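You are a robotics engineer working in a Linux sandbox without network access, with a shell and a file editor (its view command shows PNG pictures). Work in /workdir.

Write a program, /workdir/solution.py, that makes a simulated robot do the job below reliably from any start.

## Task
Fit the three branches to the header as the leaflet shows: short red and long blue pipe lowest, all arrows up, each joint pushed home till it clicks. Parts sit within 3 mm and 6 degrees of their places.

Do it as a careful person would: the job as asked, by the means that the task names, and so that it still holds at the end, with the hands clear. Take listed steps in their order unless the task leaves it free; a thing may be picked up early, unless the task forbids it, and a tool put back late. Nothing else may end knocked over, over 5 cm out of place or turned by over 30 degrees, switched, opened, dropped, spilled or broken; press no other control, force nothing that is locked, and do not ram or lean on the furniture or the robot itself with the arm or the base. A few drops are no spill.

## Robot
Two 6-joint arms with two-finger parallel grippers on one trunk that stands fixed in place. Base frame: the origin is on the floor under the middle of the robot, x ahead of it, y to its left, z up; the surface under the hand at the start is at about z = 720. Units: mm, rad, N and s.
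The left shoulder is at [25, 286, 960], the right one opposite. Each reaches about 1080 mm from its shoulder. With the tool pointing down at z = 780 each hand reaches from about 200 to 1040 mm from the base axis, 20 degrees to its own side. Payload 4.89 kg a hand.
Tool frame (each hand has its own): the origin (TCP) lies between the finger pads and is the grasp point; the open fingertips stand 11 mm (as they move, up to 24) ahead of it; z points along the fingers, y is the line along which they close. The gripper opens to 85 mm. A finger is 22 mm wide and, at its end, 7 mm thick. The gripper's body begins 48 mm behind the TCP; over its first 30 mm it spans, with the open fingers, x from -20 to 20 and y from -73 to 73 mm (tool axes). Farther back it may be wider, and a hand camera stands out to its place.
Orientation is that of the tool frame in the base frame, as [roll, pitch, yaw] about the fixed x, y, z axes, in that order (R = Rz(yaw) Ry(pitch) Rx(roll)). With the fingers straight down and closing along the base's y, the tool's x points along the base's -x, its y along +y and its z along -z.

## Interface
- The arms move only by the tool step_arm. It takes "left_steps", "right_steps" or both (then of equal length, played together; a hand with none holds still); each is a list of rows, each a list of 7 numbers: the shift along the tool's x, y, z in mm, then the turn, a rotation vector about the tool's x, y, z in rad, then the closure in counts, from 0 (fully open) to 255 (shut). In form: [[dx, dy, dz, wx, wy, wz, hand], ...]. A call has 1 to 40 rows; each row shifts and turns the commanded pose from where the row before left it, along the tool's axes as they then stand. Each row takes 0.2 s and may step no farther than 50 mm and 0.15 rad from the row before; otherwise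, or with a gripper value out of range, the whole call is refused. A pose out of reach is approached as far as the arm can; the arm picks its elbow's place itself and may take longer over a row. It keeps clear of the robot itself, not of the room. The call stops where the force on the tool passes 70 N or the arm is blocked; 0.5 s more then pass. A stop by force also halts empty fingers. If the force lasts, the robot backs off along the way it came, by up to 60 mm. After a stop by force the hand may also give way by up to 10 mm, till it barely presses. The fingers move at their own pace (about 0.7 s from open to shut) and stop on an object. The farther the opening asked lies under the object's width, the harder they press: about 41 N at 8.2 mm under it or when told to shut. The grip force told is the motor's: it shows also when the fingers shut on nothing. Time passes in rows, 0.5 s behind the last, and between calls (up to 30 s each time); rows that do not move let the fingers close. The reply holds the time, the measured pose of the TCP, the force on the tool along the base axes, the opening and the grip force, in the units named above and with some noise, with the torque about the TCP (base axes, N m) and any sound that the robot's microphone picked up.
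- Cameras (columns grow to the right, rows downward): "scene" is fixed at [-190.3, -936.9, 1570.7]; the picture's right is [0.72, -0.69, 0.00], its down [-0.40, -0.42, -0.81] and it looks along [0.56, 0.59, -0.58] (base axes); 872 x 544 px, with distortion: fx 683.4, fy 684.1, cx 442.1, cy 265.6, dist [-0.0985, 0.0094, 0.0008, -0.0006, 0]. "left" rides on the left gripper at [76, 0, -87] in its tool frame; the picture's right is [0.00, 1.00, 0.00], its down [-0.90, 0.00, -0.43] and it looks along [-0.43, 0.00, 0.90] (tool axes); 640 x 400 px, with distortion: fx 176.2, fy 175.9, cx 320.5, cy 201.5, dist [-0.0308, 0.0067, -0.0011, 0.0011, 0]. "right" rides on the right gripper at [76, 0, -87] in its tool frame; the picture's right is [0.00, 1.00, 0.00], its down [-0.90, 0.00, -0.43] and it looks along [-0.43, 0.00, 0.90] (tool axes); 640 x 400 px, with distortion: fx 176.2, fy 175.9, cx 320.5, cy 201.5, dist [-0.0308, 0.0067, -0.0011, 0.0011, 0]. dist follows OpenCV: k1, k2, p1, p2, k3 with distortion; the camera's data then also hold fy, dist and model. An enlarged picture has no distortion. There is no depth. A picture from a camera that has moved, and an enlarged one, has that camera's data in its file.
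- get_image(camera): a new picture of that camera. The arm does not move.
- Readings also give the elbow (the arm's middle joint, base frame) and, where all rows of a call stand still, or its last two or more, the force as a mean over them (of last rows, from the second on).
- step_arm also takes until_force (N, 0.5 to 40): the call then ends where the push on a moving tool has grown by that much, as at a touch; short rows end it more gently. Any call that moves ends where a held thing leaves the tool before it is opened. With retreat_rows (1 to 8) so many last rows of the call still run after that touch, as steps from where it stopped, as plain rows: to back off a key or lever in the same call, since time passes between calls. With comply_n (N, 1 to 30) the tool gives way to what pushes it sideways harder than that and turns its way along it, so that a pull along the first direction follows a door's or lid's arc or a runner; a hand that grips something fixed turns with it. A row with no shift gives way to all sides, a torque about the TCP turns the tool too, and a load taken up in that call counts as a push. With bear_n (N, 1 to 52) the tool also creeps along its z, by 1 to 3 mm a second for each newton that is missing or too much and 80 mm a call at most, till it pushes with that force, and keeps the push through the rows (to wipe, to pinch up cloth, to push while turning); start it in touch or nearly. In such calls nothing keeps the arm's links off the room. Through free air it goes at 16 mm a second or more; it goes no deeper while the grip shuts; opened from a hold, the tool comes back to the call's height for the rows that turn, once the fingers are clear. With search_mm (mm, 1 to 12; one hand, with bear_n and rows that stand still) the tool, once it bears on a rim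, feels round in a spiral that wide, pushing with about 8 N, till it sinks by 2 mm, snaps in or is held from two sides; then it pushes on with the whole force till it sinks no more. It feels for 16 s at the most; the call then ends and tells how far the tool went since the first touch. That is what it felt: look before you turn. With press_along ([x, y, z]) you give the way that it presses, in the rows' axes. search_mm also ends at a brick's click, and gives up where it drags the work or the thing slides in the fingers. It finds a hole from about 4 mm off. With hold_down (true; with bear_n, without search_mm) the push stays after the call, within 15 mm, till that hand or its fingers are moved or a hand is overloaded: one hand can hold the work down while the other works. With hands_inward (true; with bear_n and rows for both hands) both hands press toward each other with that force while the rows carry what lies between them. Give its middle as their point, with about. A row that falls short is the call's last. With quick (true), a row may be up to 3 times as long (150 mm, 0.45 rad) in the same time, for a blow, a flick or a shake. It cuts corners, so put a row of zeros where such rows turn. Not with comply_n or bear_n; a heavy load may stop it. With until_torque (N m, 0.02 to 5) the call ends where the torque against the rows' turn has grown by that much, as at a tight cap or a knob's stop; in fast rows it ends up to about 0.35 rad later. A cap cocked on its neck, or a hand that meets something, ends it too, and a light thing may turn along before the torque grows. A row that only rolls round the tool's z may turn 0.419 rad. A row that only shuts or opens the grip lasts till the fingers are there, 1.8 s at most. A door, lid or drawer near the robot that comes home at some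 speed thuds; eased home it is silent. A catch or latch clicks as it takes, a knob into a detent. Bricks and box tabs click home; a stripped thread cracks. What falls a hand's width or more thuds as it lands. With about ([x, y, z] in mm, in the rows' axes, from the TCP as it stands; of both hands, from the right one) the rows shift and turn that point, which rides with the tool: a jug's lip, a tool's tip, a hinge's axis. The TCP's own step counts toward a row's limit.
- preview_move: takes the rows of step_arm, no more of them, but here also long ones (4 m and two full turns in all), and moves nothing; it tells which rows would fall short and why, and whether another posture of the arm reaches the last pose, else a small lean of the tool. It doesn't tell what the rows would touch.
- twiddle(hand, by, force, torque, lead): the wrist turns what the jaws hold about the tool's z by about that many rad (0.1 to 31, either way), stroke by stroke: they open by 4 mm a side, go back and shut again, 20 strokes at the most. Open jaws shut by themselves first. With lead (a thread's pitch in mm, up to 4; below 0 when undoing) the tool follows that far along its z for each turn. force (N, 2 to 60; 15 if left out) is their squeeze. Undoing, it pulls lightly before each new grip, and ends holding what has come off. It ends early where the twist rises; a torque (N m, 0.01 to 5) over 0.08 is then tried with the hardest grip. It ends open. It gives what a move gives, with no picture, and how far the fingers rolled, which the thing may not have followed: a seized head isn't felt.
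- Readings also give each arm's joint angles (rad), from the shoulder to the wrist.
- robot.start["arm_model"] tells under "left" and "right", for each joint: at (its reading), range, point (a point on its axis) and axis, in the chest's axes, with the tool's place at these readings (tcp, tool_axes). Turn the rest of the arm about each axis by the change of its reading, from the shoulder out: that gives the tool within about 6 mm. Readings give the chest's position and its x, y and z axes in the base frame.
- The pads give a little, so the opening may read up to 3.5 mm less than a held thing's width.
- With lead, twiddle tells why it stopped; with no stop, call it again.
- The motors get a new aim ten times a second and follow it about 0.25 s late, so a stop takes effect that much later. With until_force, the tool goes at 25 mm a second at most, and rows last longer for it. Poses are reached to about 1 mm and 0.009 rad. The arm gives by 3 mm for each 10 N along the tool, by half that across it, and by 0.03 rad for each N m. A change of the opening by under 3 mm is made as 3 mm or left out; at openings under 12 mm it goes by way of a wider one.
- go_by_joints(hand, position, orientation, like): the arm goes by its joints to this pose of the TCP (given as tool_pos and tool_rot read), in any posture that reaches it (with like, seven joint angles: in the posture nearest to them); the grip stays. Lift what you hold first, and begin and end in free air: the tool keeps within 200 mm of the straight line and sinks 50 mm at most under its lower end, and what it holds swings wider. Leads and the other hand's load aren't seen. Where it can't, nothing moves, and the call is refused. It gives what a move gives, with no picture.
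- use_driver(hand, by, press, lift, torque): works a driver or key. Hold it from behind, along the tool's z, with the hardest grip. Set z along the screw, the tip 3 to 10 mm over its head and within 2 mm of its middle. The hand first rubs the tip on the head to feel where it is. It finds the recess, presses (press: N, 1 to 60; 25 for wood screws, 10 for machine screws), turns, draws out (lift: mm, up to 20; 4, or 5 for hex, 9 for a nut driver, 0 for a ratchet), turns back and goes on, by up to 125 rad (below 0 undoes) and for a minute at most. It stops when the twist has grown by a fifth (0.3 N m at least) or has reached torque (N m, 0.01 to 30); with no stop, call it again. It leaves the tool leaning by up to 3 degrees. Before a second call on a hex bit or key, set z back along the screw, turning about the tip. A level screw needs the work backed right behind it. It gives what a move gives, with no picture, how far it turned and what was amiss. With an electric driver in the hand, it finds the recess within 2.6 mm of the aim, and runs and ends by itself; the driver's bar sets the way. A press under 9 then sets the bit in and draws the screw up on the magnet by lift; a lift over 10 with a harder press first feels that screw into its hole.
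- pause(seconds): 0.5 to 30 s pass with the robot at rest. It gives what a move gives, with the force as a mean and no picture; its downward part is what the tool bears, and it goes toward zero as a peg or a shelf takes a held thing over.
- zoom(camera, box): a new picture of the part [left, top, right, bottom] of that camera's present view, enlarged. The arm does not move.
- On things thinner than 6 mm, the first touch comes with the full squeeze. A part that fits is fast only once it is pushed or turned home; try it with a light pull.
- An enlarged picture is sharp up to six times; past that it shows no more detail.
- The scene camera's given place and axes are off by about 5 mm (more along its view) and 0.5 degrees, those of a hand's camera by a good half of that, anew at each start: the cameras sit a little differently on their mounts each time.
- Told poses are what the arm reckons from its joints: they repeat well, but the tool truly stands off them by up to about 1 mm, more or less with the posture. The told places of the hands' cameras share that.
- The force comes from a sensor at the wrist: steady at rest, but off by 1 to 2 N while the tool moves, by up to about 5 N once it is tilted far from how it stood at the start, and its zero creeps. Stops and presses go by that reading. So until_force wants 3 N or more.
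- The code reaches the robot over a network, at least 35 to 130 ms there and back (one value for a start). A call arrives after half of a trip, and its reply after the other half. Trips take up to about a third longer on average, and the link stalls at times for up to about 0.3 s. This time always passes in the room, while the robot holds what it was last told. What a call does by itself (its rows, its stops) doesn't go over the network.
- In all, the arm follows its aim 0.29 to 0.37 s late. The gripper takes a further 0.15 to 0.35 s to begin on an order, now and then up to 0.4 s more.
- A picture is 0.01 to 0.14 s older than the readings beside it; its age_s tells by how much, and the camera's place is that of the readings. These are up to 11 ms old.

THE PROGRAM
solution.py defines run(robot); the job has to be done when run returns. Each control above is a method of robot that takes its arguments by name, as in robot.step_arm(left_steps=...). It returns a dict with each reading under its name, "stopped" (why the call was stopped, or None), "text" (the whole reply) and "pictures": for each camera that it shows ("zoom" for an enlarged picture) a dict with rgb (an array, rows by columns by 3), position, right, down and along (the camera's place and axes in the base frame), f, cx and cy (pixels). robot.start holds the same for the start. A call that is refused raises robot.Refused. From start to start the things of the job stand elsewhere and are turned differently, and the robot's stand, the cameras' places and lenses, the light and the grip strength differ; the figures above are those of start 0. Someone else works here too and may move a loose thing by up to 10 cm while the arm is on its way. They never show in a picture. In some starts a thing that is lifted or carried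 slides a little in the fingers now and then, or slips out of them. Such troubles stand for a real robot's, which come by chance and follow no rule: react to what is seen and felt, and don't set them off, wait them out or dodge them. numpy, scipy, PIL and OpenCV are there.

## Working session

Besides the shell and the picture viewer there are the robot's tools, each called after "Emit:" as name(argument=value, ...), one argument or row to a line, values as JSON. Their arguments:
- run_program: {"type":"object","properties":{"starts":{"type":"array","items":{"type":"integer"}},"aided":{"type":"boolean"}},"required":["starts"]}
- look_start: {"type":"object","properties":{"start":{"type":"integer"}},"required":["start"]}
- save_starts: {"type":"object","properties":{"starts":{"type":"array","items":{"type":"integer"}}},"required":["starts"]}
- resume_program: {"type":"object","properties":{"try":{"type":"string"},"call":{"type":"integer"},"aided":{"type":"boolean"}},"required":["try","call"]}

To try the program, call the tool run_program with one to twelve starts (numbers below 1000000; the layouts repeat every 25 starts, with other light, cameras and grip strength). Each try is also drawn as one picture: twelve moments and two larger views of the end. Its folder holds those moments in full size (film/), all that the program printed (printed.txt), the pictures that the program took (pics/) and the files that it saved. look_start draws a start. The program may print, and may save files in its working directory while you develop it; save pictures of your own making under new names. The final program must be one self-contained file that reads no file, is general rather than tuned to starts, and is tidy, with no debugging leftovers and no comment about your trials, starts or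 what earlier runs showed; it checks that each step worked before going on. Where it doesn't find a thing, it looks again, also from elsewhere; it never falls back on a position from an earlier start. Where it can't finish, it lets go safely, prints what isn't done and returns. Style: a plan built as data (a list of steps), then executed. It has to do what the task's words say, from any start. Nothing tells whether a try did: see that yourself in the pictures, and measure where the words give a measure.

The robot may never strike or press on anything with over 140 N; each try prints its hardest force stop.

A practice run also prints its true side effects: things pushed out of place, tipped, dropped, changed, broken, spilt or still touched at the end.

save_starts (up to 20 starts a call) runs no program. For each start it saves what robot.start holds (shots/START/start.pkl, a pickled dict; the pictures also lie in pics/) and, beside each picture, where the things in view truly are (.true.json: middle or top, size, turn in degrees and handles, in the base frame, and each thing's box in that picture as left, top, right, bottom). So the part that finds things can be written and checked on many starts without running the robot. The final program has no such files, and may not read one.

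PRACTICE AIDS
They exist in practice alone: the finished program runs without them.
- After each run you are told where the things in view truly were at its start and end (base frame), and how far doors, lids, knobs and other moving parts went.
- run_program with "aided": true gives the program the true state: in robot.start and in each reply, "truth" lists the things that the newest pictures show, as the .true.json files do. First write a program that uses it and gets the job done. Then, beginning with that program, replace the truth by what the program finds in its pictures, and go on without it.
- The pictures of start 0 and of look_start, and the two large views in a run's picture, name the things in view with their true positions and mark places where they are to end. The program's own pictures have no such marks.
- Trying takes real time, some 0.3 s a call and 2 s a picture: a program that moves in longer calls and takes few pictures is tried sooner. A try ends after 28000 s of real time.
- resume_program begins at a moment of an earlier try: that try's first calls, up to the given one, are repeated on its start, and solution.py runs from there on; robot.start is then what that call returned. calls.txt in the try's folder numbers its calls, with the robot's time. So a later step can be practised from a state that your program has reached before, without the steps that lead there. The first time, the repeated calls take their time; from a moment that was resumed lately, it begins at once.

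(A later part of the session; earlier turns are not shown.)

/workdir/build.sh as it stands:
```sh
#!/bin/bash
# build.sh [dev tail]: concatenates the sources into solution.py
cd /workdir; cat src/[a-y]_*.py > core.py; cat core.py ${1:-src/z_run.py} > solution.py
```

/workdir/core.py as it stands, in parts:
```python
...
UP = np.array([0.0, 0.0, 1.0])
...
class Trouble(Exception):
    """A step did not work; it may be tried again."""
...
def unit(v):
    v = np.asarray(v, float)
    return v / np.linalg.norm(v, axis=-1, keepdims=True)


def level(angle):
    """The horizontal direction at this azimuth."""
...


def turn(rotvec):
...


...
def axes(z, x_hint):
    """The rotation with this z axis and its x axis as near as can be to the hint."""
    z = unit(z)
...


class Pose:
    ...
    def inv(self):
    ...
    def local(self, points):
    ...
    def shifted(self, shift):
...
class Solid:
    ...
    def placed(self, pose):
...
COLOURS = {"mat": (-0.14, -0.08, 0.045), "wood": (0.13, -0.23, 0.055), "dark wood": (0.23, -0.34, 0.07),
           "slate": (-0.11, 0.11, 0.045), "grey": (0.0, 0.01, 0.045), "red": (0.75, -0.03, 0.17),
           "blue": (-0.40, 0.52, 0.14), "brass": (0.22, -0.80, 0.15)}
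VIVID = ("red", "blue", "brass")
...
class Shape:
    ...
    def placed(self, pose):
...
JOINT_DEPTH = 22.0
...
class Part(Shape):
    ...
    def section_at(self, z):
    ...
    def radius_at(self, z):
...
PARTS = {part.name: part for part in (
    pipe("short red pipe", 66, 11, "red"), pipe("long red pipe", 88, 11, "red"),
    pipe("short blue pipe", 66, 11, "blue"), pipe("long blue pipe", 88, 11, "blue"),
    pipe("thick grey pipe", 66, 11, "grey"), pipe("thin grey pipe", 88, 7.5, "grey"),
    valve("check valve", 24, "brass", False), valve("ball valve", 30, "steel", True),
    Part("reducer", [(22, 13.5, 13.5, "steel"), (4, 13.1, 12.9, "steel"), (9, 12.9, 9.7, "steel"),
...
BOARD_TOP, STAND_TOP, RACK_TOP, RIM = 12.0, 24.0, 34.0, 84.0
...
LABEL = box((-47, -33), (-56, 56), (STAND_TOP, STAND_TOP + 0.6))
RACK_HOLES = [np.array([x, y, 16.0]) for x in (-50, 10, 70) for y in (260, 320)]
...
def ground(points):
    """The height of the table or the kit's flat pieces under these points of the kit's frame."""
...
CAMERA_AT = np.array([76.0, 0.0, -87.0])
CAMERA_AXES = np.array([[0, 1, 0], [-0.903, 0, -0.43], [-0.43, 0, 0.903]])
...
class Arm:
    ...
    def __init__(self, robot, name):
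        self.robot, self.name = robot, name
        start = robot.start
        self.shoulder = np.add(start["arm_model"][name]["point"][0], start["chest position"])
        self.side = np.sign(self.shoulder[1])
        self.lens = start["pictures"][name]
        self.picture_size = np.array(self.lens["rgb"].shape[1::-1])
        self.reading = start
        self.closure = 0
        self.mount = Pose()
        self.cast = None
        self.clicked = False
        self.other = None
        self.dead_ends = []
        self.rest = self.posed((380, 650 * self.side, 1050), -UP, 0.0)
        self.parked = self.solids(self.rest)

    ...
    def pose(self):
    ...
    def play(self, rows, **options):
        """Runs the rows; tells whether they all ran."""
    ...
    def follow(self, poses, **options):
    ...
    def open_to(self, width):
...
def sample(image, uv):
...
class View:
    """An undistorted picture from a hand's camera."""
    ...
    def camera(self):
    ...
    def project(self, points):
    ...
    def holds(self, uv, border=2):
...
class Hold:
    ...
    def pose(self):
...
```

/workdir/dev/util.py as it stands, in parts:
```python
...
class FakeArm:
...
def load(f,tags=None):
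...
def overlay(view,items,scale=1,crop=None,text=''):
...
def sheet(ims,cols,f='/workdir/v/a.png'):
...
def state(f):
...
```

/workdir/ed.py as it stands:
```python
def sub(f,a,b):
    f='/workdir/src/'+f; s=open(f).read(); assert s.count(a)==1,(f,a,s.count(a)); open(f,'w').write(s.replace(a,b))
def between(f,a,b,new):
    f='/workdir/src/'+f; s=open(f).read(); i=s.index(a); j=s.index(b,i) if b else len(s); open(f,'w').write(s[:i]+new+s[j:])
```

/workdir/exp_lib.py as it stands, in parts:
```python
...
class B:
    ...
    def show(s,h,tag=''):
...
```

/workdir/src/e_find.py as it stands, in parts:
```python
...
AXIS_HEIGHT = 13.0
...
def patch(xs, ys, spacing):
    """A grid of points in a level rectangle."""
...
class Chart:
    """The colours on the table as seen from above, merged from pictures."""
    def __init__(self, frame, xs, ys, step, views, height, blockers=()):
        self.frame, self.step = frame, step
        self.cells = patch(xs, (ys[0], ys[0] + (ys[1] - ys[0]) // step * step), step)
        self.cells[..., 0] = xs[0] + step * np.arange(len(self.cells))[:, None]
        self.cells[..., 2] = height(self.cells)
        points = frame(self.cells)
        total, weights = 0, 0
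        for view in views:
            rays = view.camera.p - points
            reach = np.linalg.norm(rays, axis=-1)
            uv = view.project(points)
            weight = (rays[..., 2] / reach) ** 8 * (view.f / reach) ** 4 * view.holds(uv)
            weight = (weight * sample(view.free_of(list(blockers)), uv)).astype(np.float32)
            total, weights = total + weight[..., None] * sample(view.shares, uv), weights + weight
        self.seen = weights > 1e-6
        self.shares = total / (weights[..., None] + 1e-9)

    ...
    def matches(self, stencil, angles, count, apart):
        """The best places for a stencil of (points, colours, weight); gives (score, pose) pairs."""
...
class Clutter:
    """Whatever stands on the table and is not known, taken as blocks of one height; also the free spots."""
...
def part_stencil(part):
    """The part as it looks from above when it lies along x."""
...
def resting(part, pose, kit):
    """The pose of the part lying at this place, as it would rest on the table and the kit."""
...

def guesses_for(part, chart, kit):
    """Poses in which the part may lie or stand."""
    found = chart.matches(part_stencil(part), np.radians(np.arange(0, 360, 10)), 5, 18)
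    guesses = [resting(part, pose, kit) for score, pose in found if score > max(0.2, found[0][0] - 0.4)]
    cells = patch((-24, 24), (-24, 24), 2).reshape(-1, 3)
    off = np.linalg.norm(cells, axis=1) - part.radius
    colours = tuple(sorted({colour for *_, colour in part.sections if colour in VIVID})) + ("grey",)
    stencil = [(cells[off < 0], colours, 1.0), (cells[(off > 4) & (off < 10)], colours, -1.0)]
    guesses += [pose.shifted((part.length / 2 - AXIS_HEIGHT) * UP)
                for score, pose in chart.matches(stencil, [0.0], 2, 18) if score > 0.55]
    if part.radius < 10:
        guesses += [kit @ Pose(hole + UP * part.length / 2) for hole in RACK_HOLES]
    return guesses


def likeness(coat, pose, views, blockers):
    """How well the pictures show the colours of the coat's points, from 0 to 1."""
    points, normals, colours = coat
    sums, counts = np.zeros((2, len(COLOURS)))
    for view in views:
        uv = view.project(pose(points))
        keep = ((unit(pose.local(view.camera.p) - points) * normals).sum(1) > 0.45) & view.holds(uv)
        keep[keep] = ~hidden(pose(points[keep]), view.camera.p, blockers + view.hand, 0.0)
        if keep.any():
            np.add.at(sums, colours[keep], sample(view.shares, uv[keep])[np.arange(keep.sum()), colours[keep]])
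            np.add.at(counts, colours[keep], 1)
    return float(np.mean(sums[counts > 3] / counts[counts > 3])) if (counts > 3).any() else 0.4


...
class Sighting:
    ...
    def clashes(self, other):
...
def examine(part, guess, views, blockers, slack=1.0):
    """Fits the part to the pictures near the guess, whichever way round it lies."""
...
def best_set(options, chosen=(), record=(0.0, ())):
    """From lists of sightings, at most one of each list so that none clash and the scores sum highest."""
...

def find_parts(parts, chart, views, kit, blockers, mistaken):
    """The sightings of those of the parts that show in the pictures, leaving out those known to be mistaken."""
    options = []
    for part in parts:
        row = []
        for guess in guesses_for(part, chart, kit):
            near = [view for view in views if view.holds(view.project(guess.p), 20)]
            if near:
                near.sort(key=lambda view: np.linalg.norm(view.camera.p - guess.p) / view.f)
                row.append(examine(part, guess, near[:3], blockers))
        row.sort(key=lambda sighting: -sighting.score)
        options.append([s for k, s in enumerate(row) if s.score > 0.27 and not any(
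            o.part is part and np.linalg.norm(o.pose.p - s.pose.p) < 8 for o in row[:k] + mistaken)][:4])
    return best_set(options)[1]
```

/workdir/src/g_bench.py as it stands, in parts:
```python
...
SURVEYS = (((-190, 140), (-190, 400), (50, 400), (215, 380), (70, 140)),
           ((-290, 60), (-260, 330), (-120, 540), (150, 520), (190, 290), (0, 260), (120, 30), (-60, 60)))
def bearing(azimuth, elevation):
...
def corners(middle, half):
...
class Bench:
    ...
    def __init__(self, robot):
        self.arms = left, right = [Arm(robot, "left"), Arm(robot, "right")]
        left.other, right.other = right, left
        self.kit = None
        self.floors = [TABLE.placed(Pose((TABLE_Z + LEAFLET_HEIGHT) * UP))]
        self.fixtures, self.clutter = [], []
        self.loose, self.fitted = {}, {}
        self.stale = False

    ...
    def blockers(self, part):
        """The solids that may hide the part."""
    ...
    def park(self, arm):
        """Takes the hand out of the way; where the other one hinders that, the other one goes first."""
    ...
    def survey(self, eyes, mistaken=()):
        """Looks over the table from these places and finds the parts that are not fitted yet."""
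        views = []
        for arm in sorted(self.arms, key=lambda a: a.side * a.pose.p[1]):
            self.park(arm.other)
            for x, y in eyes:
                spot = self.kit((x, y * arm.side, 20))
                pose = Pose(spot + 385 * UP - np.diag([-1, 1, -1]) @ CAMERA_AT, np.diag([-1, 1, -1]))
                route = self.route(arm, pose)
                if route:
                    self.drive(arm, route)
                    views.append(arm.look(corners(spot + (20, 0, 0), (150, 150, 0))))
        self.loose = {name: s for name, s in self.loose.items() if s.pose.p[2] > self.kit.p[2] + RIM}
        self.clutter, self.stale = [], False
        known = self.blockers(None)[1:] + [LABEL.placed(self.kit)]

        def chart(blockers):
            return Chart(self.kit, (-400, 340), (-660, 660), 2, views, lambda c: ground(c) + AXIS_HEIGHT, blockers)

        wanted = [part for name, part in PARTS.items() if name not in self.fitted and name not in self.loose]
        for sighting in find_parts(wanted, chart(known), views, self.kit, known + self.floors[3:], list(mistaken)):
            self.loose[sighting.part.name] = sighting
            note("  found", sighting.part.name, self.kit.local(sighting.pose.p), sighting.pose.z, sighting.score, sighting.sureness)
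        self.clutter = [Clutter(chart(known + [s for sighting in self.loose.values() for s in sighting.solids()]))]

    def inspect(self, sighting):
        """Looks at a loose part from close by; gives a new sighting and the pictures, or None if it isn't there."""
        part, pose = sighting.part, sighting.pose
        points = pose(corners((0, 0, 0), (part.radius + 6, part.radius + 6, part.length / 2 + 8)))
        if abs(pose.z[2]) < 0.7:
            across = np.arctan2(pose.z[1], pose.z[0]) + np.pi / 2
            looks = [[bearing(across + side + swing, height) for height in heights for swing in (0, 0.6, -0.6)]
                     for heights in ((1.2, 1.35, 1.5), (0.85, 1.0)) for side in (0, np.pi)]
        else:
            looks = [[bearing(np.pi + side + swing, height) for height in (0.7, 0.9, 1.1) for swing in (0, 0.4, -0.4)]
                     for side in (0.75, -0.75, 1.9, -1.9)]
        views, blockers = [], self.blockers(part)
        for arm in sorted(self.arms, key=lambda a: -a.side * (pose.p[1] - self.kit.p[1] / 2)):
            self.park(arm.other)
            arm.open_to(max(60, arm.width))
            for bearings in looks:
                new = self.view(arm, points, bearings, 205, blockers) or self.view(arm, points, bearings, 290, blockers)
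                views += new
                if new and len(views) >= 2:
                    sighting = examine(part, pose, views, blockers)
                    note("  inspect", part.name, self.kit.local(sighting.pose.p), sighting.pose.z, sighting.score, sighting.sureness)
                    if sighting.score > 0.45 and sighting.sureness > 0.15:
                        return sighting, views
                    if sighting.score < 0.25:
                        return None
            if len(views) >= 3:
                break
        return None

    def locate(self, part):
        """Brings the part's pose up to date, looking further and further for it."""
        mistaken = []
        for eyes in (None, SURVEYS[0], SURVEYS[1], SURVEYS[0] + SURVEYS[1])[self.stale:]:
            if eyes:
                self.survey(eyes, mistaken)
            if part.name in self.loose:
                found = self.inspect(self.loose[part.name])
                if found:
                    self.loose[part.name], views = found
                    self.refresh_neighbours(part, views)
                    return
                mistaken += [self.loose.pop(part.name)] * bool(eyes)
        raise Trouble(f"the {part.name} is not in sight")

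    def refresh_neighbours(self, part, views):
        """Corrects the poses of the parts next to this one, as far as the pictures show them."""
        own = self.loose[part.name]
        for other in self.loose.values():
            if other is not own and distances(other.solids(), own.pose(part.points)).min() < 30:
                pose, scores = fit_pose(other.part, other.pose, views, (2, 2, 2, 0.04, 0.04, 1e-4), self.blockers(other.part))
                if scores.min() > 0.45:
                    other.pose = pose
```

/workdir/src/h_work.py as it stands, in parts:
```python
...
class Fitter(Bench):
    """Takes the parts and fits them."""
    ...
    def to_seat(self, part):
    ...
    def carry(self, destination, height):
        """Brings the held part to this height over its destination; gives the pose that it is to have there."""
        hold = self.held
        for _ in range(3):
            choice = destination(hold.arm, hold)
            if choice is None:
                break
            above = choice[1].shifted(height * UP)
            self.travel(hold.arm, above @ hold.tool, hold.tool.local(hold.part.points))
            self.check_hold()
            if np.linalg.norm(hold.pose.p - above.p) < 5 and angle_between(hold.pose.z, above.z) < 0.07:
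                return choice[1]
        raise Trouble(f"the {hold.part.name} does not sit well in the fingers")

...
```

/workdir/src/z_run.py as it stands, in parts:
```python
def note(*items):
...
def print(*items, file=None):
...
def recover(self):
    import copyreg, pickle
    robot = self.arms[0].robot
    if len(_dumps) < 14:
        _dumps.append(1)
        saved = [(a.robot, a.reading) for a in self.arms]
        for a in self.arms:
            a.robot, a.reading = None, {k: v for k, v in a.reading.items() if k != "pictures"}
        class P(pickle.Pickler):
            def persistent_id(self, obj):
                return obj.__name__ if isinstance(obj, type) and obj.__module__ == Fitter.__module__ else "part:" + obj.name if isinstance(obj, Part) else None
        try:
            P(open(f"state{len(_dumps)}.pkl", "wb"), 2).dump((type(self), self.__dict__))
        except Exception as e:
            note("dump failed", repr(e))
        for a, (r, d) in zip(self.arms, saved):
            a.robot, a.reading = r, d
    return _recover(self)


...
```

View /workdir/runs/024_start57/film.png

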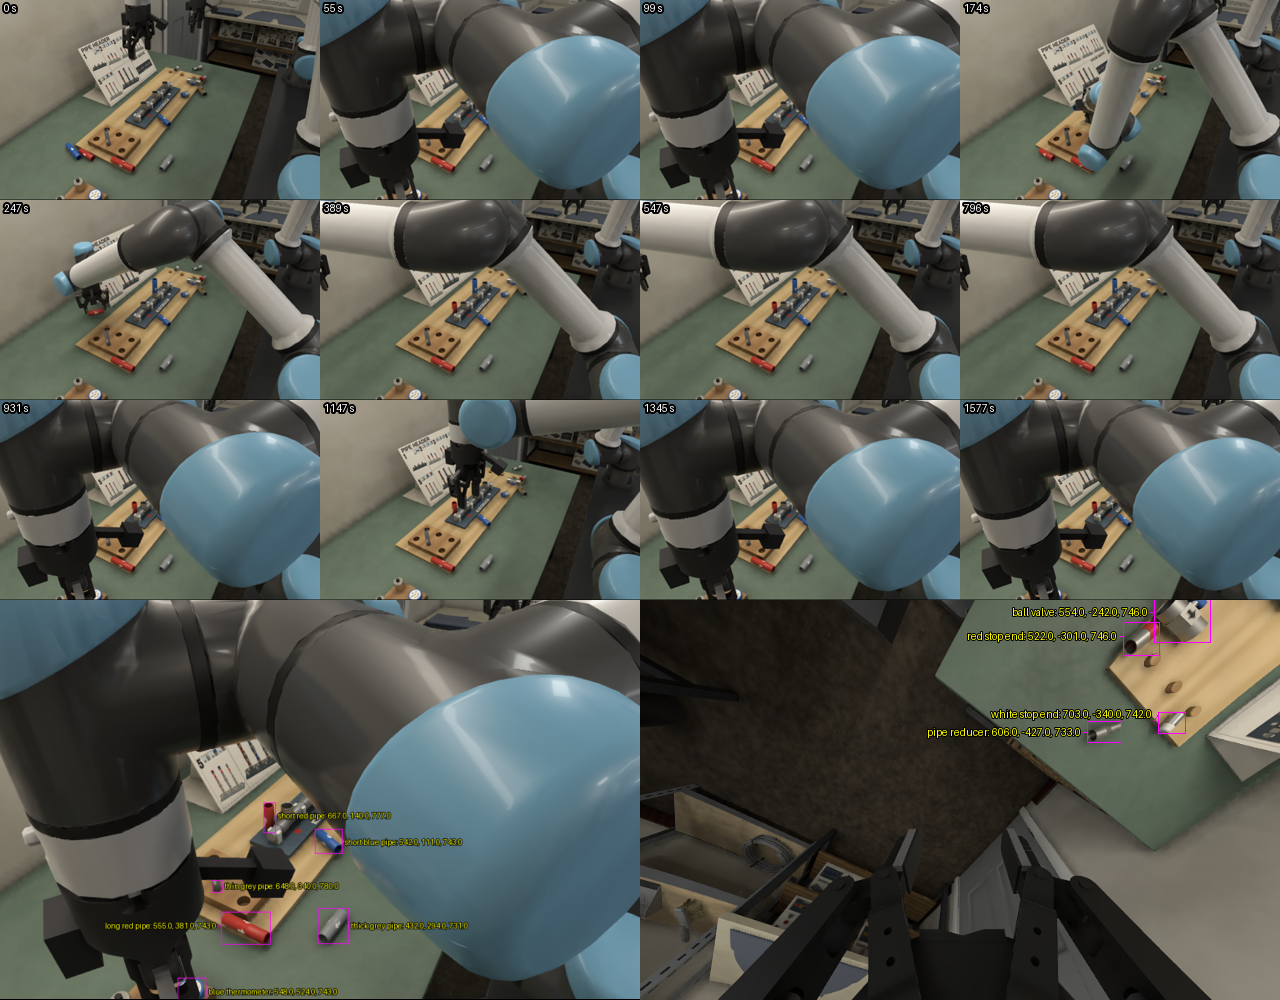

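```bash
cd /workdir && python3 - <<'EOF'
import pickle,glob,numpy as np
P=np.array([pickle.load(open(f,'rb'))['pictures']['scene']['position'] for f in sorted(glob.glob('shots/1[0-1]?/start.pkl'))])
print(P.round())
from ed import *
between('e_find.py','def guesses_for(','def likeness(','''def lying_guesses(part, chart, kit):
    """Poses in which the part may lie, or stand in the rack."""
    found = chart.matches(part_stencil(part), np.radians(np.arange(0, 360, 10)), 5, 18)
    guesses = [resting(part, pose, kit) for score, pose in found if score > max(0.2, found[0][0] - 0.4)]
    return guesses + [kit @ Pose(hole + UP * part.length / 2) for hole in RACK_HOLES if part.radius < 10]


def silhouette_match(part, middles, ways, views):
    """For each middle and axis, how well the part's colours fill its silhouette and end at its border."""
    half, total = part.length / 2, 0
    spots = [(z, side * (part.radius_at(z) + out), part.section_at(z)[3], weight)
             for z in np.linspace(2 - half, half - 2, 9) for side in (1, -1) for out, weight in ((-3, 1), (3, -0.6))]
    spots += [(end * (half + 0.6 * part.radius + 3), 0, part.section_at(end * half)[3], -2) for end in (1, -1)]
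    along, aside, colours, weights = zip(*spots)
    for view in views:
        across = unit(np.cross(ways, view.camera.p - middles))
        points = middles[:, None] + np.c_[[along]].T * ways[:, None] + np.c_[[aside]].T * across[:, None]
        shares = sample(view.shares, view.project(points))[:, range(len(spots)), list(map(colour_index, colours))]
        total = total + shares @ weights
    return total / len(views)


def propped_guesses(part, chart, kit):
    """Poses in which the part may stand or lean on something, tried at random where its colours show."""
    colours = tuple({colour for *_, colour in part.sections})
    stencil = [(patch((-8, 8), (-8, 8), 2), (colour,), 1.0) for colour in colours]
    stencil += [(patch((x - 6, x + 6), (y - 6, y + 6), 2), colours, -0.15) for x, y in product((-45, 45), repeat=2)]
    random, guesses = np.random.default_rng(2), []
    for score, spot in chart.matches(stencil, [0.0], 4, 40):
        views = nearest(chart.views, spot.p, 4)
        if score < 0.35 or len(views) < 2:
            continue
        ways = unit(random.normal(size=(4000, 3)) * (1, 1, 1.5))
        middles = spot.p + random.normal(size=ways.shape) * 14
        middles[:, 2] = spot.p[2] + np.abs(ways[:, 2]) * (part.length / 2 - 10) + random.uniform(-12, 25, len(ways))
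        for step in (5.0, 3.0, 2.0, 1.0, 0.0):
            best = np.argsort(-silhouette_match(part, middles, ways, views))[:40].repeat(25)
            middles = middles[best] + random.normal(size=(len(best), 3)) * step
            ways = unit(ways[best] + random.normal(size=(len(best), 3)) * step / 30)
        guesses.append(Pose(middles[0], axes(ways[0], UP + level(0))))
    return guesses


def nearest(views, point, count):
    """The pictures that show the point largest."""
    showing = [view for view in views if view.holds(view.project(point), 20)]
    return sorted(showing, key=lambda view: np.linalg.norm(view.camera.p - point) / view.f)[:count]


''')
between('e_find.py','def find_parts(',None,'''def find_parts(guesses, views, blockers, mistaken):
    """The sightings that the pictures bear out, from guesses for each part; known mistakes are left out."""
    options = []
    for part, poses in guesses.items():
        row = [examine(part, pose, near, blockers) for pose in poses if (near := nearest(views, pose.p, 3))]
        row.sort(key=lambda sighting: -sighting.score)
        options.append([s for k, s in enumerate(row) if s.score > 0.27 and not any(
            o.part is part and np.linalg.norm(o.pose.p - s.pose.p) < 8 for o in row[:k] + mistaken)][:4])
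    return best_set(options)[1]
''')
sub('e_find.py','self.frame, self.step = frame, step','self.frame, self.step, self.views = frame, step, views')
between('g_bench.py','''        self.loose = {name: s for name, s in self.loose.items() if s.pose.p[2]''','''    def inspect(''','''        self.take_stock(views, list(mistaken))

    def take_stock(self, views, mistaken):
        """Finds the parts that plainly lie there, then the others; what remains in the pictures is clutter."""
        def chart():
            known = self.blockers(None)[1:] + [LABEL.placed(self.kit)]
            return Chart(self.kit, (-400, 340), (-660, 660), 2, views, lambda c: ground(c) + AXIS_HEIGHT, known)

        self.loose = {name: s for name, s in self.loose.items() if s.pose.p[2] > self.kit.p[2] + RIM}
        self.clutter, self.stale = [], False
        for guessers, least in (([lying_guesses], 0.5), ([lying_guesses, propped_guesses], 0.0)):
            colours = chart()
            guesses = {part: [pose for guess in guessers for pose in guess(part, colours, self.kit)]
                       for name, part in PARTS.items() if name not in self.fitted and name not in self.loose}
            for sighting in find_parts(guesses, views, self.blockers(None), mistaken):
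                if sighting.score > least and not any(sighting.clashes(s) for s in self.loose.values()):
                    self.loose[sighting.part.name] = sighting
                    note("  found", least, sighting.part.name, self.kit.local(sighting.pose.p), sighting.pose.z, sighting.score, sighting.sureness)
        self.clutter = [Clutter(chart())]

''')
EOF
./build.sh; cat >> dev/util.py <<'EOF'
def views_of(F,run,lo,hi):
    """the zoom pictures of a run between two call numbers"""
    import json
    calls={int(l.split()[0]):float(l.split()[1]) for l in open(run+'/calls.txt')}
    V=[]; C=Pose(CAMERA_AT,axes(CAMERA_AXES[2],CAMERA_AXES[0]))
    for f in sorted(glob.glob(run+'/pics/*_zoom.json'),key=lambda f:int(f.split('/')[-1].split('_')[0])):
        n=int(f.split('/')[-1].split('_')[0])
        if not lo<=calls.get(n,-1)<=hi: continue
        pic=json.load(open(f)); pic['rgb']=cv2.imread(f[:-4]+'png')[...,::-1]
        tool=Pose(pic['position'],axes(pic['along'],pic['right']))@C.inv()
        real=F.arms[0] if F.kit.local(pic['position'])[1]>0 else F.arms[1]
        a=FakeArm(real.name); a.mount=real.mount; a.cast=real.cast; a.pose=tool; a.width=60
        v=View(pic,a); v.n=n; v.t=calls[n]; V.append(v)
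    return V
EOF
cd dev; cat > t_prop.py <<'EOF'
from util import *
run=sys.argv[1]; F=state(run+'/state%s.pkl'%sys.argv[2])
V=[v for v in views_of(F,run,float(sys.argv[3]),float(sys.argv[4])) if abs(F.kit.local(v.told.p)[2]-405)<3]
print([(v.n,v.t) for v in V]); t=time.time()
n=core.note; core.note=lambda *a: n(*a) if 'faces' not in a[0] else None
F.take_stock(V,[]); print(time.time()-t)
EOF
python3 t_prop.py ../runs/024_start57 2 300 350
```

```text
[[ 288. -191. 1810.]
 [  84. -680. 1375.]
 [  58.  651. 1424.]
 [ 265.  -73. 1793.]
 [ 142. -702. 1410.]
 [ 334. -666. 1434.]
 [ 195. -236. 1804.]
 [  30. -642. 1414.]
 [ 328. -949. 1212.]
 [ 279. -105. 1811.]
 [ 359.   31. 1842.]
 [ 251.  218. 1803.]]
[]Traceback (most recent call last):
  File "/workdir/dev/t_prop.py", line 6, in <module>
    F.take_stock(V,[]); print(time.time()-t)
    ~~~~~~~~~~~~^^^^^^
  File "/workdir/core.py", line 1580, in take_stock
    colours = chart()
  File "/workdir/core.py", line 1575, in chart
    return Chart(self.kit, (-400, 340), (-660, 660), 2, views, lambda c: ground(c) + AXIS_HEIGHT, known)
  File "/workdir/core.py", line 800, in __init__
    self.shares = total / (weights[..., None] + 1e-9)
                           ~~~~~~~^^^^^^^^^^^
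TypeError: 'int' object is not subscriptable
```

```bash
cd /workdir/dev && python3 - <<'EOF'
from util import *
run='../runs/024_start57'; F=state(run+'/state2.pkl')
print([(v.n,v.t,F.kit.local(v.told.p).round()) for v in views_of(F,run,280,400)])
EOF
ls ../runs/024_start57/pics | wc -l;  ls ../runs/024_start57/pics | grep json | sort -n | tr '\n' ' ' | cut -c1-900
```

```text
[(161, 290.0, array([ 60., 313., 140.])), (166, 300.3, array([142., 238., 130.])), (172, 308.6, array([139., 241., 203.])), (176, 312.0, array([243., 135., 203.])), (180, 317.7, array([203., 201., 194.])), (187, 326.4, array([183., 182., 170.])), (200, 354.0, array([-155.,  -33.,  215.])), (204, 357.2, array([-154.,  225.,  213.])), (207, 360.2, array([-191.,  140.,  405.])), (210, 363.3, array([-190.,  401.,  405.])), (213, 366.9, array([ 50., 401., 406.])), (216, 369.6, array([ 69., 141., 405.])), (222, 380.1, array([-190., -140.,  405.])), (225, 383.3, array([-191., -400.,  405.])), (228, 386.2, array([  50., -399.,  404.])), (231, 389.4, array([  69., -139.,  404.])), (235, 395.1, array([-291.,  -60.,  405.]))]
650
000_left.json 000_right.json 000_scene.json 003_zoom.json 006_zoom.json 012_zoom.json 016_zoom.json 020_zoom.json 024_zoom.json 027_zoom.json 032_zoom.json 039_zoom.json 042_zoom.json 046_zoom.json 050_zoom.json 053_zoom.json 058_zoom.json 062_zoom.json 065_zoom.json 069_zoom.json 072_zoom.json 078_zoom.json 082_zoom.json 085_zoom.json 089_zoom.json 093_zoom.json 096_zoom.json 102_zoom.json 113_zoom.json 118_zoom.json 123_zoom.json 124_zoom.json 135_zoom.json 136_zoom.json 143_zoom.json 146_zoom.json 151_zoom.json 161_zoom.json 166_zoom.json 172_zoom.json 176_zoom.json 180_zoom.json 187_zoom.json 200_zoom.json 204_zoom.json 207_zoom.json 210_zoom.json 213_zoom.json 216_zoom.json 222_zoom.json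 225_zoom.json 228_zoom.json 231_zoom.json 235_zoom.json 238_zoom.json 241_zoom.json 244_zoom.json 247_zoom.json 251_zoom.json 256_zoom.json 259_zoom.json 262_zoom.json 266_zoom.json 269_zoom.json 27
```

```bash
cd /workdir/dev && python3 t_prop.py ../runs/024_start57 2 358 390
```

```text
[(207, 360.2), (210, 363.3), (213, 366.9), (216, 369.6), (222, 380.1), (225, 383.3), (228, 386.2), (231, 389.4)]
  found 0.5 long red pipe [-82.45 361.39  24.39] [-1. -0. -0.] 0.87 0.33
  found 0.5 short blue pipe [-96.3   91.51  23.71] [-0.92  0.4  -0.  ] 0.88 0.31
  found 0.5 thick grey pipe [-205.94  275.1    10.42] [0.05 1.   0.01] 0.74 0.3
  found 0.5 thin grey pipe [ 10.22 319.93  60.57] [-0.01  0.01  1.  ] 0.7 0.15
  found 0.5 check valve [-152.09 -216.81   12.23] [ 0.65 -0.76  0.1 ] 0.6 0.5
  found 0.5 ball valve [ -83.57 -268.29   24.83] [ 0.99  0.13 -0.01] 0.66 0.51
  found 0.5 red stop end [-116.   -320.56   24.61] [0.27 0.96 0.01] 0.79 0.67
  found 0.5 blue stop end [ -93.37 -126.9    25.95] [0.53 0.84 0.08] 0.8 0.64
  found 0.5 white stop end [  64.66 -360.58   22.32] [ 0.13 -0.99  0.04] 0.75 0.16
  found 0.0 short red pipe [ 11.42 102.85  35.41] [-0.7  -0.71  0.04] 0.38 0.07
  found 0.0 reducer [ -36.21 -445.21    9.5 ] [ 0.61  0.78 -0.13] 0.49 0.04
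10.022682428359985
```

```bash
cd /workdir/dev && cat > t_prop2.py <<'EOF'
from util import *
run=sys.argv[1]; F=state(run+'/state%s.pkl'%sys.argv[2]); part=PARTS[sys.argv[5]]
V=[v for v in views_of(F,run,float(sys.argv[3]),float(sys.argv[4])) if abs(F.kit.local(v.told.p)[2]-405)<3]
F.loose.pop(part.name,None)
known=F.blockers(None)[1:]+[LABEL.placed(F.kit)]
ch=Chart(F.kit,(-400,340),(-660,660),2,V,lambda c:ground(c)+AXIS_HEIGHT,known)
ims=[]
for g in propped_guesses(part,ch,F.kit):
    near=nearest(V,g.p,3); s=examine(part,g,near,F.blockers(None))
    print(F.kit.local(g.p),g.z,'->',F.kit.local(s.pose.p),s.pose.z,round(s.score,2),len(nearest(V,g.p,9)))
    ims+=[overlay(v,[(part,g)],2,(260,260)) for v in nearest(V,g.p,4)]
if ims: sheet(ims,4)
EOF
python3 t_prop2.py ../runs/024_start57 2 358 390 "short red pipe"
```

```text
(no output)
```

View /workdir/v/a.png

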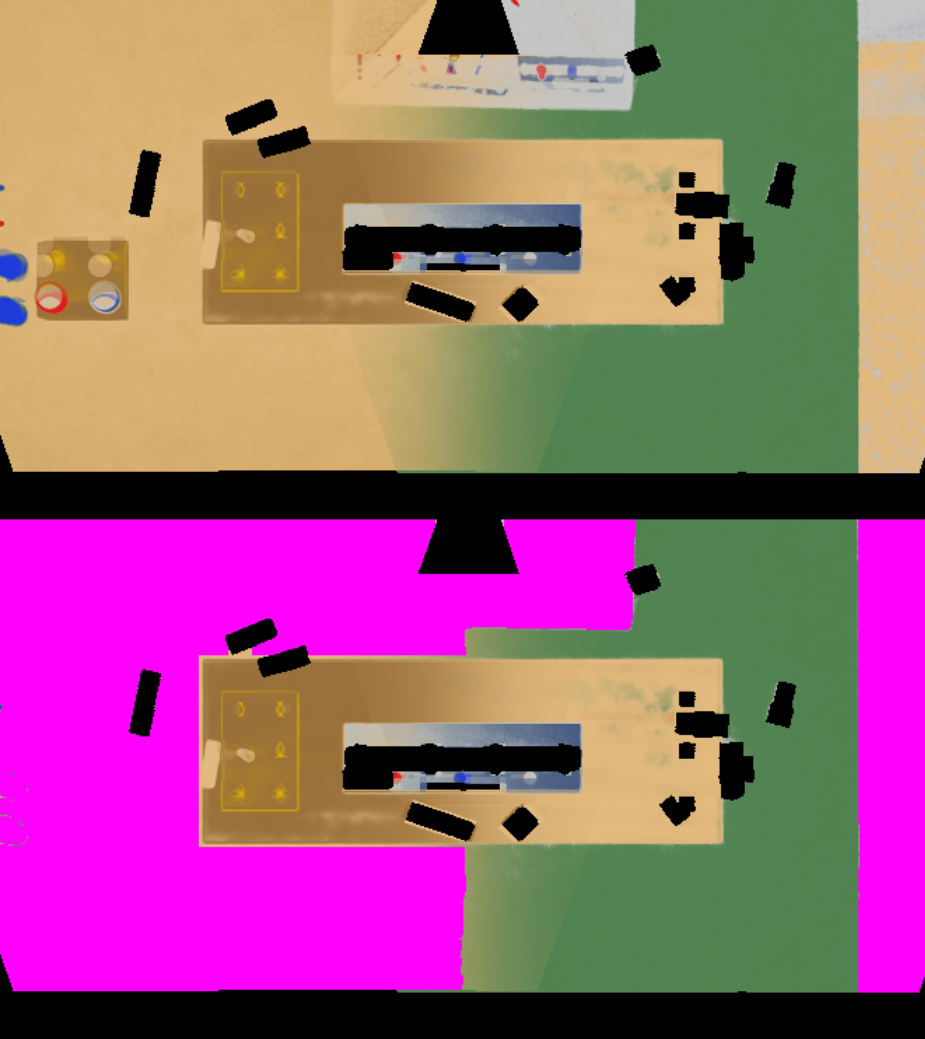

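```bash
cd /workdir && python3 - <<'EOF'
from ed import *
between('e_find.py','def propped_guesses(','def likeness(','''def colour_spots(part, chart):
    """The places on the table that show the part's colours most."""
    colours = tuple({colour for *_, colour in part.sections})
    stencil = [(patch((-8, 8), (-8, 8), 2), (colour,), 1.0) for colour in colours]
    stencil += [(patch((x - 6, x + 6), (y - 6, y + 6), 2), colours, -0.25) for x, y in product((-40, 40), repeat=2)]
    return [pose.p for score, pose in chart.matches(stencil, [0.0], 4, 55) if score > 0.3]


def propped_guess(part, spot, views):
    """The pose, standing or leaning near the spot, that matches the pictures best among many tried at random."""
    random = np.random.default_rng(2)
    ways = unit(random.normal(size=(6000, 3)))
    middles = spot + random.normal(size=ways.shape) * 15
    middles[:, 2] = spot[2] + np.abs(ways[:, 2]) * (part.length / 2 - 10) + random.uniform(-12, 25, len(ways))
    for step in (6.0, 4.0, 3.0, 2.0, 1.0, 0.0):
        best = np.argsort(-silhouette_match(part, middles, ways, views))[:40].repeat(30)
        middles = middles[best] + random.normal(size=(len(best), 3)) * step
        ways = unit(ways[best] + random.normal(size=(len(best), 3)) * step / 30)
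    return Pose(middles[0], axes(ways[0], UP + level(0)))


''')
sub('e_find.py','def lying_guesses(','def guesses_for(')
between('e_find.py','def find_parts(',None,'''def find_parts(parts, chart, blockers, mistaken):
    """The sightings of those of the parts that show in the chart's pictures, leaving out known mistakes."""
    options = []
    for part in parts:
        row = []
        for guess in guesses_for(part, chart):
            near = [view for view in chart.views if view.holds(view.project(guess.p), 20)]
            if near:
                near.sort(key=lambda view: np.linalg.norm(view.camera.p - guess.p) / view.f)
                row.append(examine(part, guess, near[:3], blockers))
        row.sort(key=lambda sighting: -sighting.score)
        options.append([s for k, s in enumerate(row) if s.score > 0.27 and not any(
            o.part is part and np.linalg.norm(o.pose.p - s.pose.p) < 8 for o in row[:k] + mistaken)][:4])
    return best_set(options)[1]
''')
sub('e_find.py','def guesses_for(part, chart, kit):','def guesses_for(part, chart):')
sub('e_find.py','''    guesses = [resting(part, pose, kit) for score, pose in found if score > max(0.2, found[0][0] - 0.4)]
    return guesses + [kit @ Pose(hole''','''    guesses = [resting(part, pose, chart.frame) for score, pose in found if score > max(0.2, found[0][0] - 0.4)]
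    return guesses + [chart.frame @ Pose(hole''')
sub('e_find.py','''        total, weights = 0, 0
''','''        total, weights = np.zeros((*points.shape[:2], len(COLOURS)), np.float32), np.zeros(points.shape[:2], np.float32)
''')
between('g_bench.py','''        self.take_stock(views, list(mistaken))''','''    def inspect(''','''        self.loose = {name: s for name, s in self.loose.items() if s.pose.p[2] > self.kit.p[2] + RIM}
        self.clutter, self.stale = [], False
        wanted = [part for name, part in PARTS.items() if name not in self.fitted and name not in self.loose]
        for sighting in find_parts(wanted, self.chart(views), self.blockers(None), list(mistaken)):
            self.loose[sighting.part.name] = sighting
            note("  found", sighting.part.name, self.kit.local(sighting.pose.p), sighting.pose.z, sighting.score, sighting.sureness)
        self.clutter = [Clutter(self.chart(views))]

    def chart(self, views):
        """The table's colours, without the things that are known."""
        known = self.blockers(None)[1:] + [LABEL.placed(self.kit)]
        return Chart(self.kit, (-400, 340), (-660, 660), 2, views, lambda cells: ground(cells) + AXIS_HEIGHT, known)

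    def arms_for(self, point):
        """Both arms, the one on the point's side first; each is given room in its turn."""
        for arm in sorted(self.arms, key=lambda a: -a.side * (point[1] - self.kit.p[1] / 2)):
            self.park(arm.other)
            arm.open_to(max(60, arm.width))
            yield arm

    def search(self, part):
        """Looks from several sides at the spots that show the part's colours: it may stand or lean there."""
        blockers = self.blockers(part)
        for spot in colour_spots(part, self.chart(self.clutter[0].chart.views)):
            points, views = corners(spot + 20 * UP, (50, 50, 35)), []
            for arm, side in ((arm, side) for arm in self.arms_for(spot) for side in (1.3, 0, -1.3)):
                bearings = [bearing(np.pi + side + swing, height) for height in (0.9, 1.15) for swing in (0, 0.4, -0.4)]
                views += self.view(arm, points, bearings, 290, blockers)
                if len(views) == 3:
                    break
            if len(views) > 1:
                sighting = examine(part, propped_guess(part, spot, views), views, blockers)
                note("  search", part.name, self.kit.local(spot), len(views), self.kit.local(sighting.pose.p), sighting.pose.z, sighting.score)
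                if sighting.score > 0.4 and not any(sighting.clashes(other) for other in self.loose.values()):
                    self.loose[part.name] = sighting
                    self.clutter = [Clutter(self.chart(self.clutter[0].chart.views))]
                    return

''')
sub('g_bench.py','''        for arm in sorted(self.arms, key=lambda a: -a.side * (pose.p[1] - self.kit.p[1] / 2)):
            self.park(arm.other)
            arm.open_to(max(60, arm.width))
            for bearings in looks:''','''        for arm in self.arms_for(pose.p):
            for bearings in looks:''')
between('g_bench.py','''    def locate(self''','''    def refresh_neighbours''','''    def confirm(self, part, mistaken):
        """Tells whether the part is where it is thought to be, and brings its pose up to date; else forgets it."""
        sighting = self.loose.get(part.name)
        found = sighting and self.inspect(sighting)
        if found:
            self.loose[part.name], views = found
            self.refresh_neighbours(part, views)
        elif sighting:
            mistaken.append(self.loose.pop(part.name))
        return bool(found)

    def locate(self, part):
        """Brings the part's pose up to date, looking further and further for it."""
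        if not self.stale and self.confirm(part, []):
            return
        mistaken = []
        for eyes in (SURVEYS[0], SURVEYS[1], SURVEYS[0] + SURVEYS[1]):
            self.survey(eyes, mistaken)
            if self.confirm(part, mistaken):
                return
            self.search(part)
            if self.confirm(part, mistaken):
                return
        raise Trouble(f"the {part.name} is not in sight")

''')
EOF
./build.sh; cd dev; cat > t_prop2.py <<'EOF'
from util import *
run=sys.argv[1]; F=state(run+'/state%s.pkl'%sys.argv[2])
V=[v for v in views_of(F,run,float(sys.argv[3]),float(sys.argv[4])) if abs(F.kit.local(v.told.p)[2]-405)<3]
for name,part in PARTS.items():
    if name in F.fitted: continue
    s=F.loose.pop(name,None); ch=F.chart(V)
    old=ch.matches; sc=[]
    def m(*a):
        r=old(*a); sc.extend(r); return r
    ch.matches=m
    colour_spots(part,ch); print(name,s and F.kit.local(s.pose.p).round()[:2],[(round(a,2),*F.kit.local(p.p).round()[:2].tolist()) for a,p in sc])
    if s: F.loose[name]=s
EOF
python3 t_prop2.py ../runs/024_start57 2 358 390
```

```text
short red pipe None [(0.71, 28.0, 120.0), (0.67, -92.0, 572.0), (0.46, -28.0, 96.0), (0.11, 22.0, 656.0)]
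long red pipe [-82. 361.] [(1.0, -110.0, 360.0), (1.0, -48.0, 360.0), (0.71, 28.0, 120.0), (0.67, -92.0, 572.0)]
short blue pipe [-96.  92.] [(1.0, -100.0, 646.0), (1.0, -42.0, 640.0), (0.99, -112.0, 98.0), (0.64, -28.0, 2.0)]
thick grey pipe [-206.  275.] [(0.96, 202.0, -574.0), (0.88, -202.0, 298.0), (0.84, -90.0, 590.0), (0.83, 200.0, -648.0)]
thin grey pipe [ 11. 320.] [(0.96, 202.0, -574.0), (0.84, -90.0, 590.0), (0.83, 200.0, -648.0), (0.79, -88.0, 512.0)]
check valve [-153. -216.] [(0.96, 202.0, -574.0), (0.84, -90.0, 590.0), (0.83, 200.0, -648.0), (0.78, -88.0, 512.0)]
ball valve [ -84. -269.] [(0.96, 202.0, -574.0), (0.95, -76.0, -262.0), (0.84, -90.0, 590.0), (0.83, 200.0, -648.0)]
reducer [ -29. -449.] [(0.96, 202.0, -574.0), (0.93, -42.0, -460.0), (0.84, -90.0, 590.0), (0.83, 200.0, -648.0)]
red stop end [-116. -320.] [(0.97, 28.0, 120.0), (0.96, -116.0, -314.0), (0.95, 202.0, -574.0), (0.94, -96.0, 584.0)]
blue stop end [ -94. -127.] [(0.98, -102.0, 648.0), (0.96, -34.0, 652.0), (0.96, 202.0, -574.0), (0.91, -98.0, -132.0)]
white stop end [  64. -361.] [(1.91, 202.0, -574.0), (1.88, 66.0, -368.0), (1.69, -90.0, 590.0), (1.66, 200.0, -648.0)]
```

```bash
cd /workdir && python3 - <<'EOF'
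from ed import *
between('e_find.py','def colour_spots(','def propped_guess(','''def colour_spots(part, chart, near):
    """The places on the table that show the part's colours most and are not far from the point."""
    colours = tuple({colour if colour in VIVID else "grey" for *_, colour in part.sections})
    stencil = [(patch((-8, 8), (-8, 8), 2), (colour,), 1.0) for colour in colours]
    stencil += [(patch((x - 6, x + 6), (y - 6, y + 6), 2), colours, -0.25) for x, y in product((-40, 40), repeat=2)]
    found = [(score - np.linalg.norm((pose.p - near)[:2]) / 400, pose.p)
             for score, pose in chart.matches(stencil, [0.0], 16, 55) if score > 0.3]
    return [spot for _, spot in sorted(found, key=lambda pair: -pair[0])[:3]]


''')
sub('g_bench.py','colour_spots(part, self.chart(self.clutter[0].chart.views)):','colour_spots(part, self.chart(self.overview), self.lost_at.get(part.name, self.kit.p)):')
sub('g_bench.py','Clutter(self.chart(self.clutter[0].chart.views))','Clutter(self.chart(self.overview))')
sub('g_bench.py','self.clutter, self.stale = [], False','self.overview, self.clutter, self.stale = views, [], False')
sub('g_bench.py','''        self.fixtures, self.clutter = [], []
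        self.loose, self.fitted = {}, {}
''','''        self.fixtures, self.clutter, self.overview = [], [], []
        self.loose, self.fitted, self.lost_at = {}, {}, {}
''')
sub('g_bench.py','''            self.loose[part.name], views = found
''','''            self.loose[part.name], views = found
            self.lost_at[part.name] = found[0].pose.p
''')
sub('h_work.py','''        hold = self.held
        if hold and not hold.arm.empty:''','''        hold = self.held
        if hold:
            self.lost_at[hold.part.name] = hold.pose.p
        if hold and not hold.arm.empty:''')
import os; os.system("sed -i 's/lost_at/last_seen/g' src/g_bench.py src/h_work.py")
EOF
cat > dev/tail_near.py <<'EOF'


_insert = Fitter.insert
_rng = []
_count = {}


def insert(self):
    """drops every part near the header a few times"""
    hold = self.held; arm = hold.arm; part = hold.part
    if not _rng:
        _rng.append(np.random.default_rng(int(abs(arm.lens["cx"]) * 1000)))
    rng = _rng[0]
    _count[part.name] = _count.get(part.name, 0) + 1
    if _count[part.name] > DROPS:
        return _insert(self)
    self.near_joint = True
    goal = self.to_seat(part)(arm, hold)[1].shifted((JOINT_DEPTH + 20) * UP)
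    route = self.route(arm, goal @ hold.tool, hold.tool.local(part.points), hard=True)
    if not route:
        return _insert(self)
    near = [k for k, p in enumerate(route) if np.linalg.norm(((p @ hold.tool.inv()).p - goal.p)[:2]) < 70]
    k = int(rng.choice(near))
    arm.follow(route[:k + 1])
    note("  FORCED DROP", part.name, self.kit.local(hold.pose.p), hold.pose.z)
    arm.open_to(arm.width + 14)
    arm.play([np.zeros(6)] * 4)
    arm.open_to(0)
    raise Trouble("forced drop")


DROPS = 1
Fitter.insert = insert
EOF
python3 - <<'EOF'
import sys; sys.path.insert(0,'/workdir')
from ed import *
sub('z_run.py','''        saved = [(a.robot, a.reading) for a in self.arms]''','''        saved = [(a.robot, a.reading) for a in self.arms]
        views, self.overview = self.overview, []
        for c in self.clutter:
            c.chart.views = []''')
sub('z_run.py','''            a.robot, a.reading = r, d
''','''            a.robot, a.reading = r, d
        self.overview = views
''')
EOF
cat src/z_run.py dev/tail_near.py > /tmp/tail.py; ./build.sh /tmp/tail.py; python3 -c "import solution"; du -sh runs; df -h . | tail -1
```

```text
3.1G	runs
/dev/vda        252G  4.9G   77G   6% /
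```

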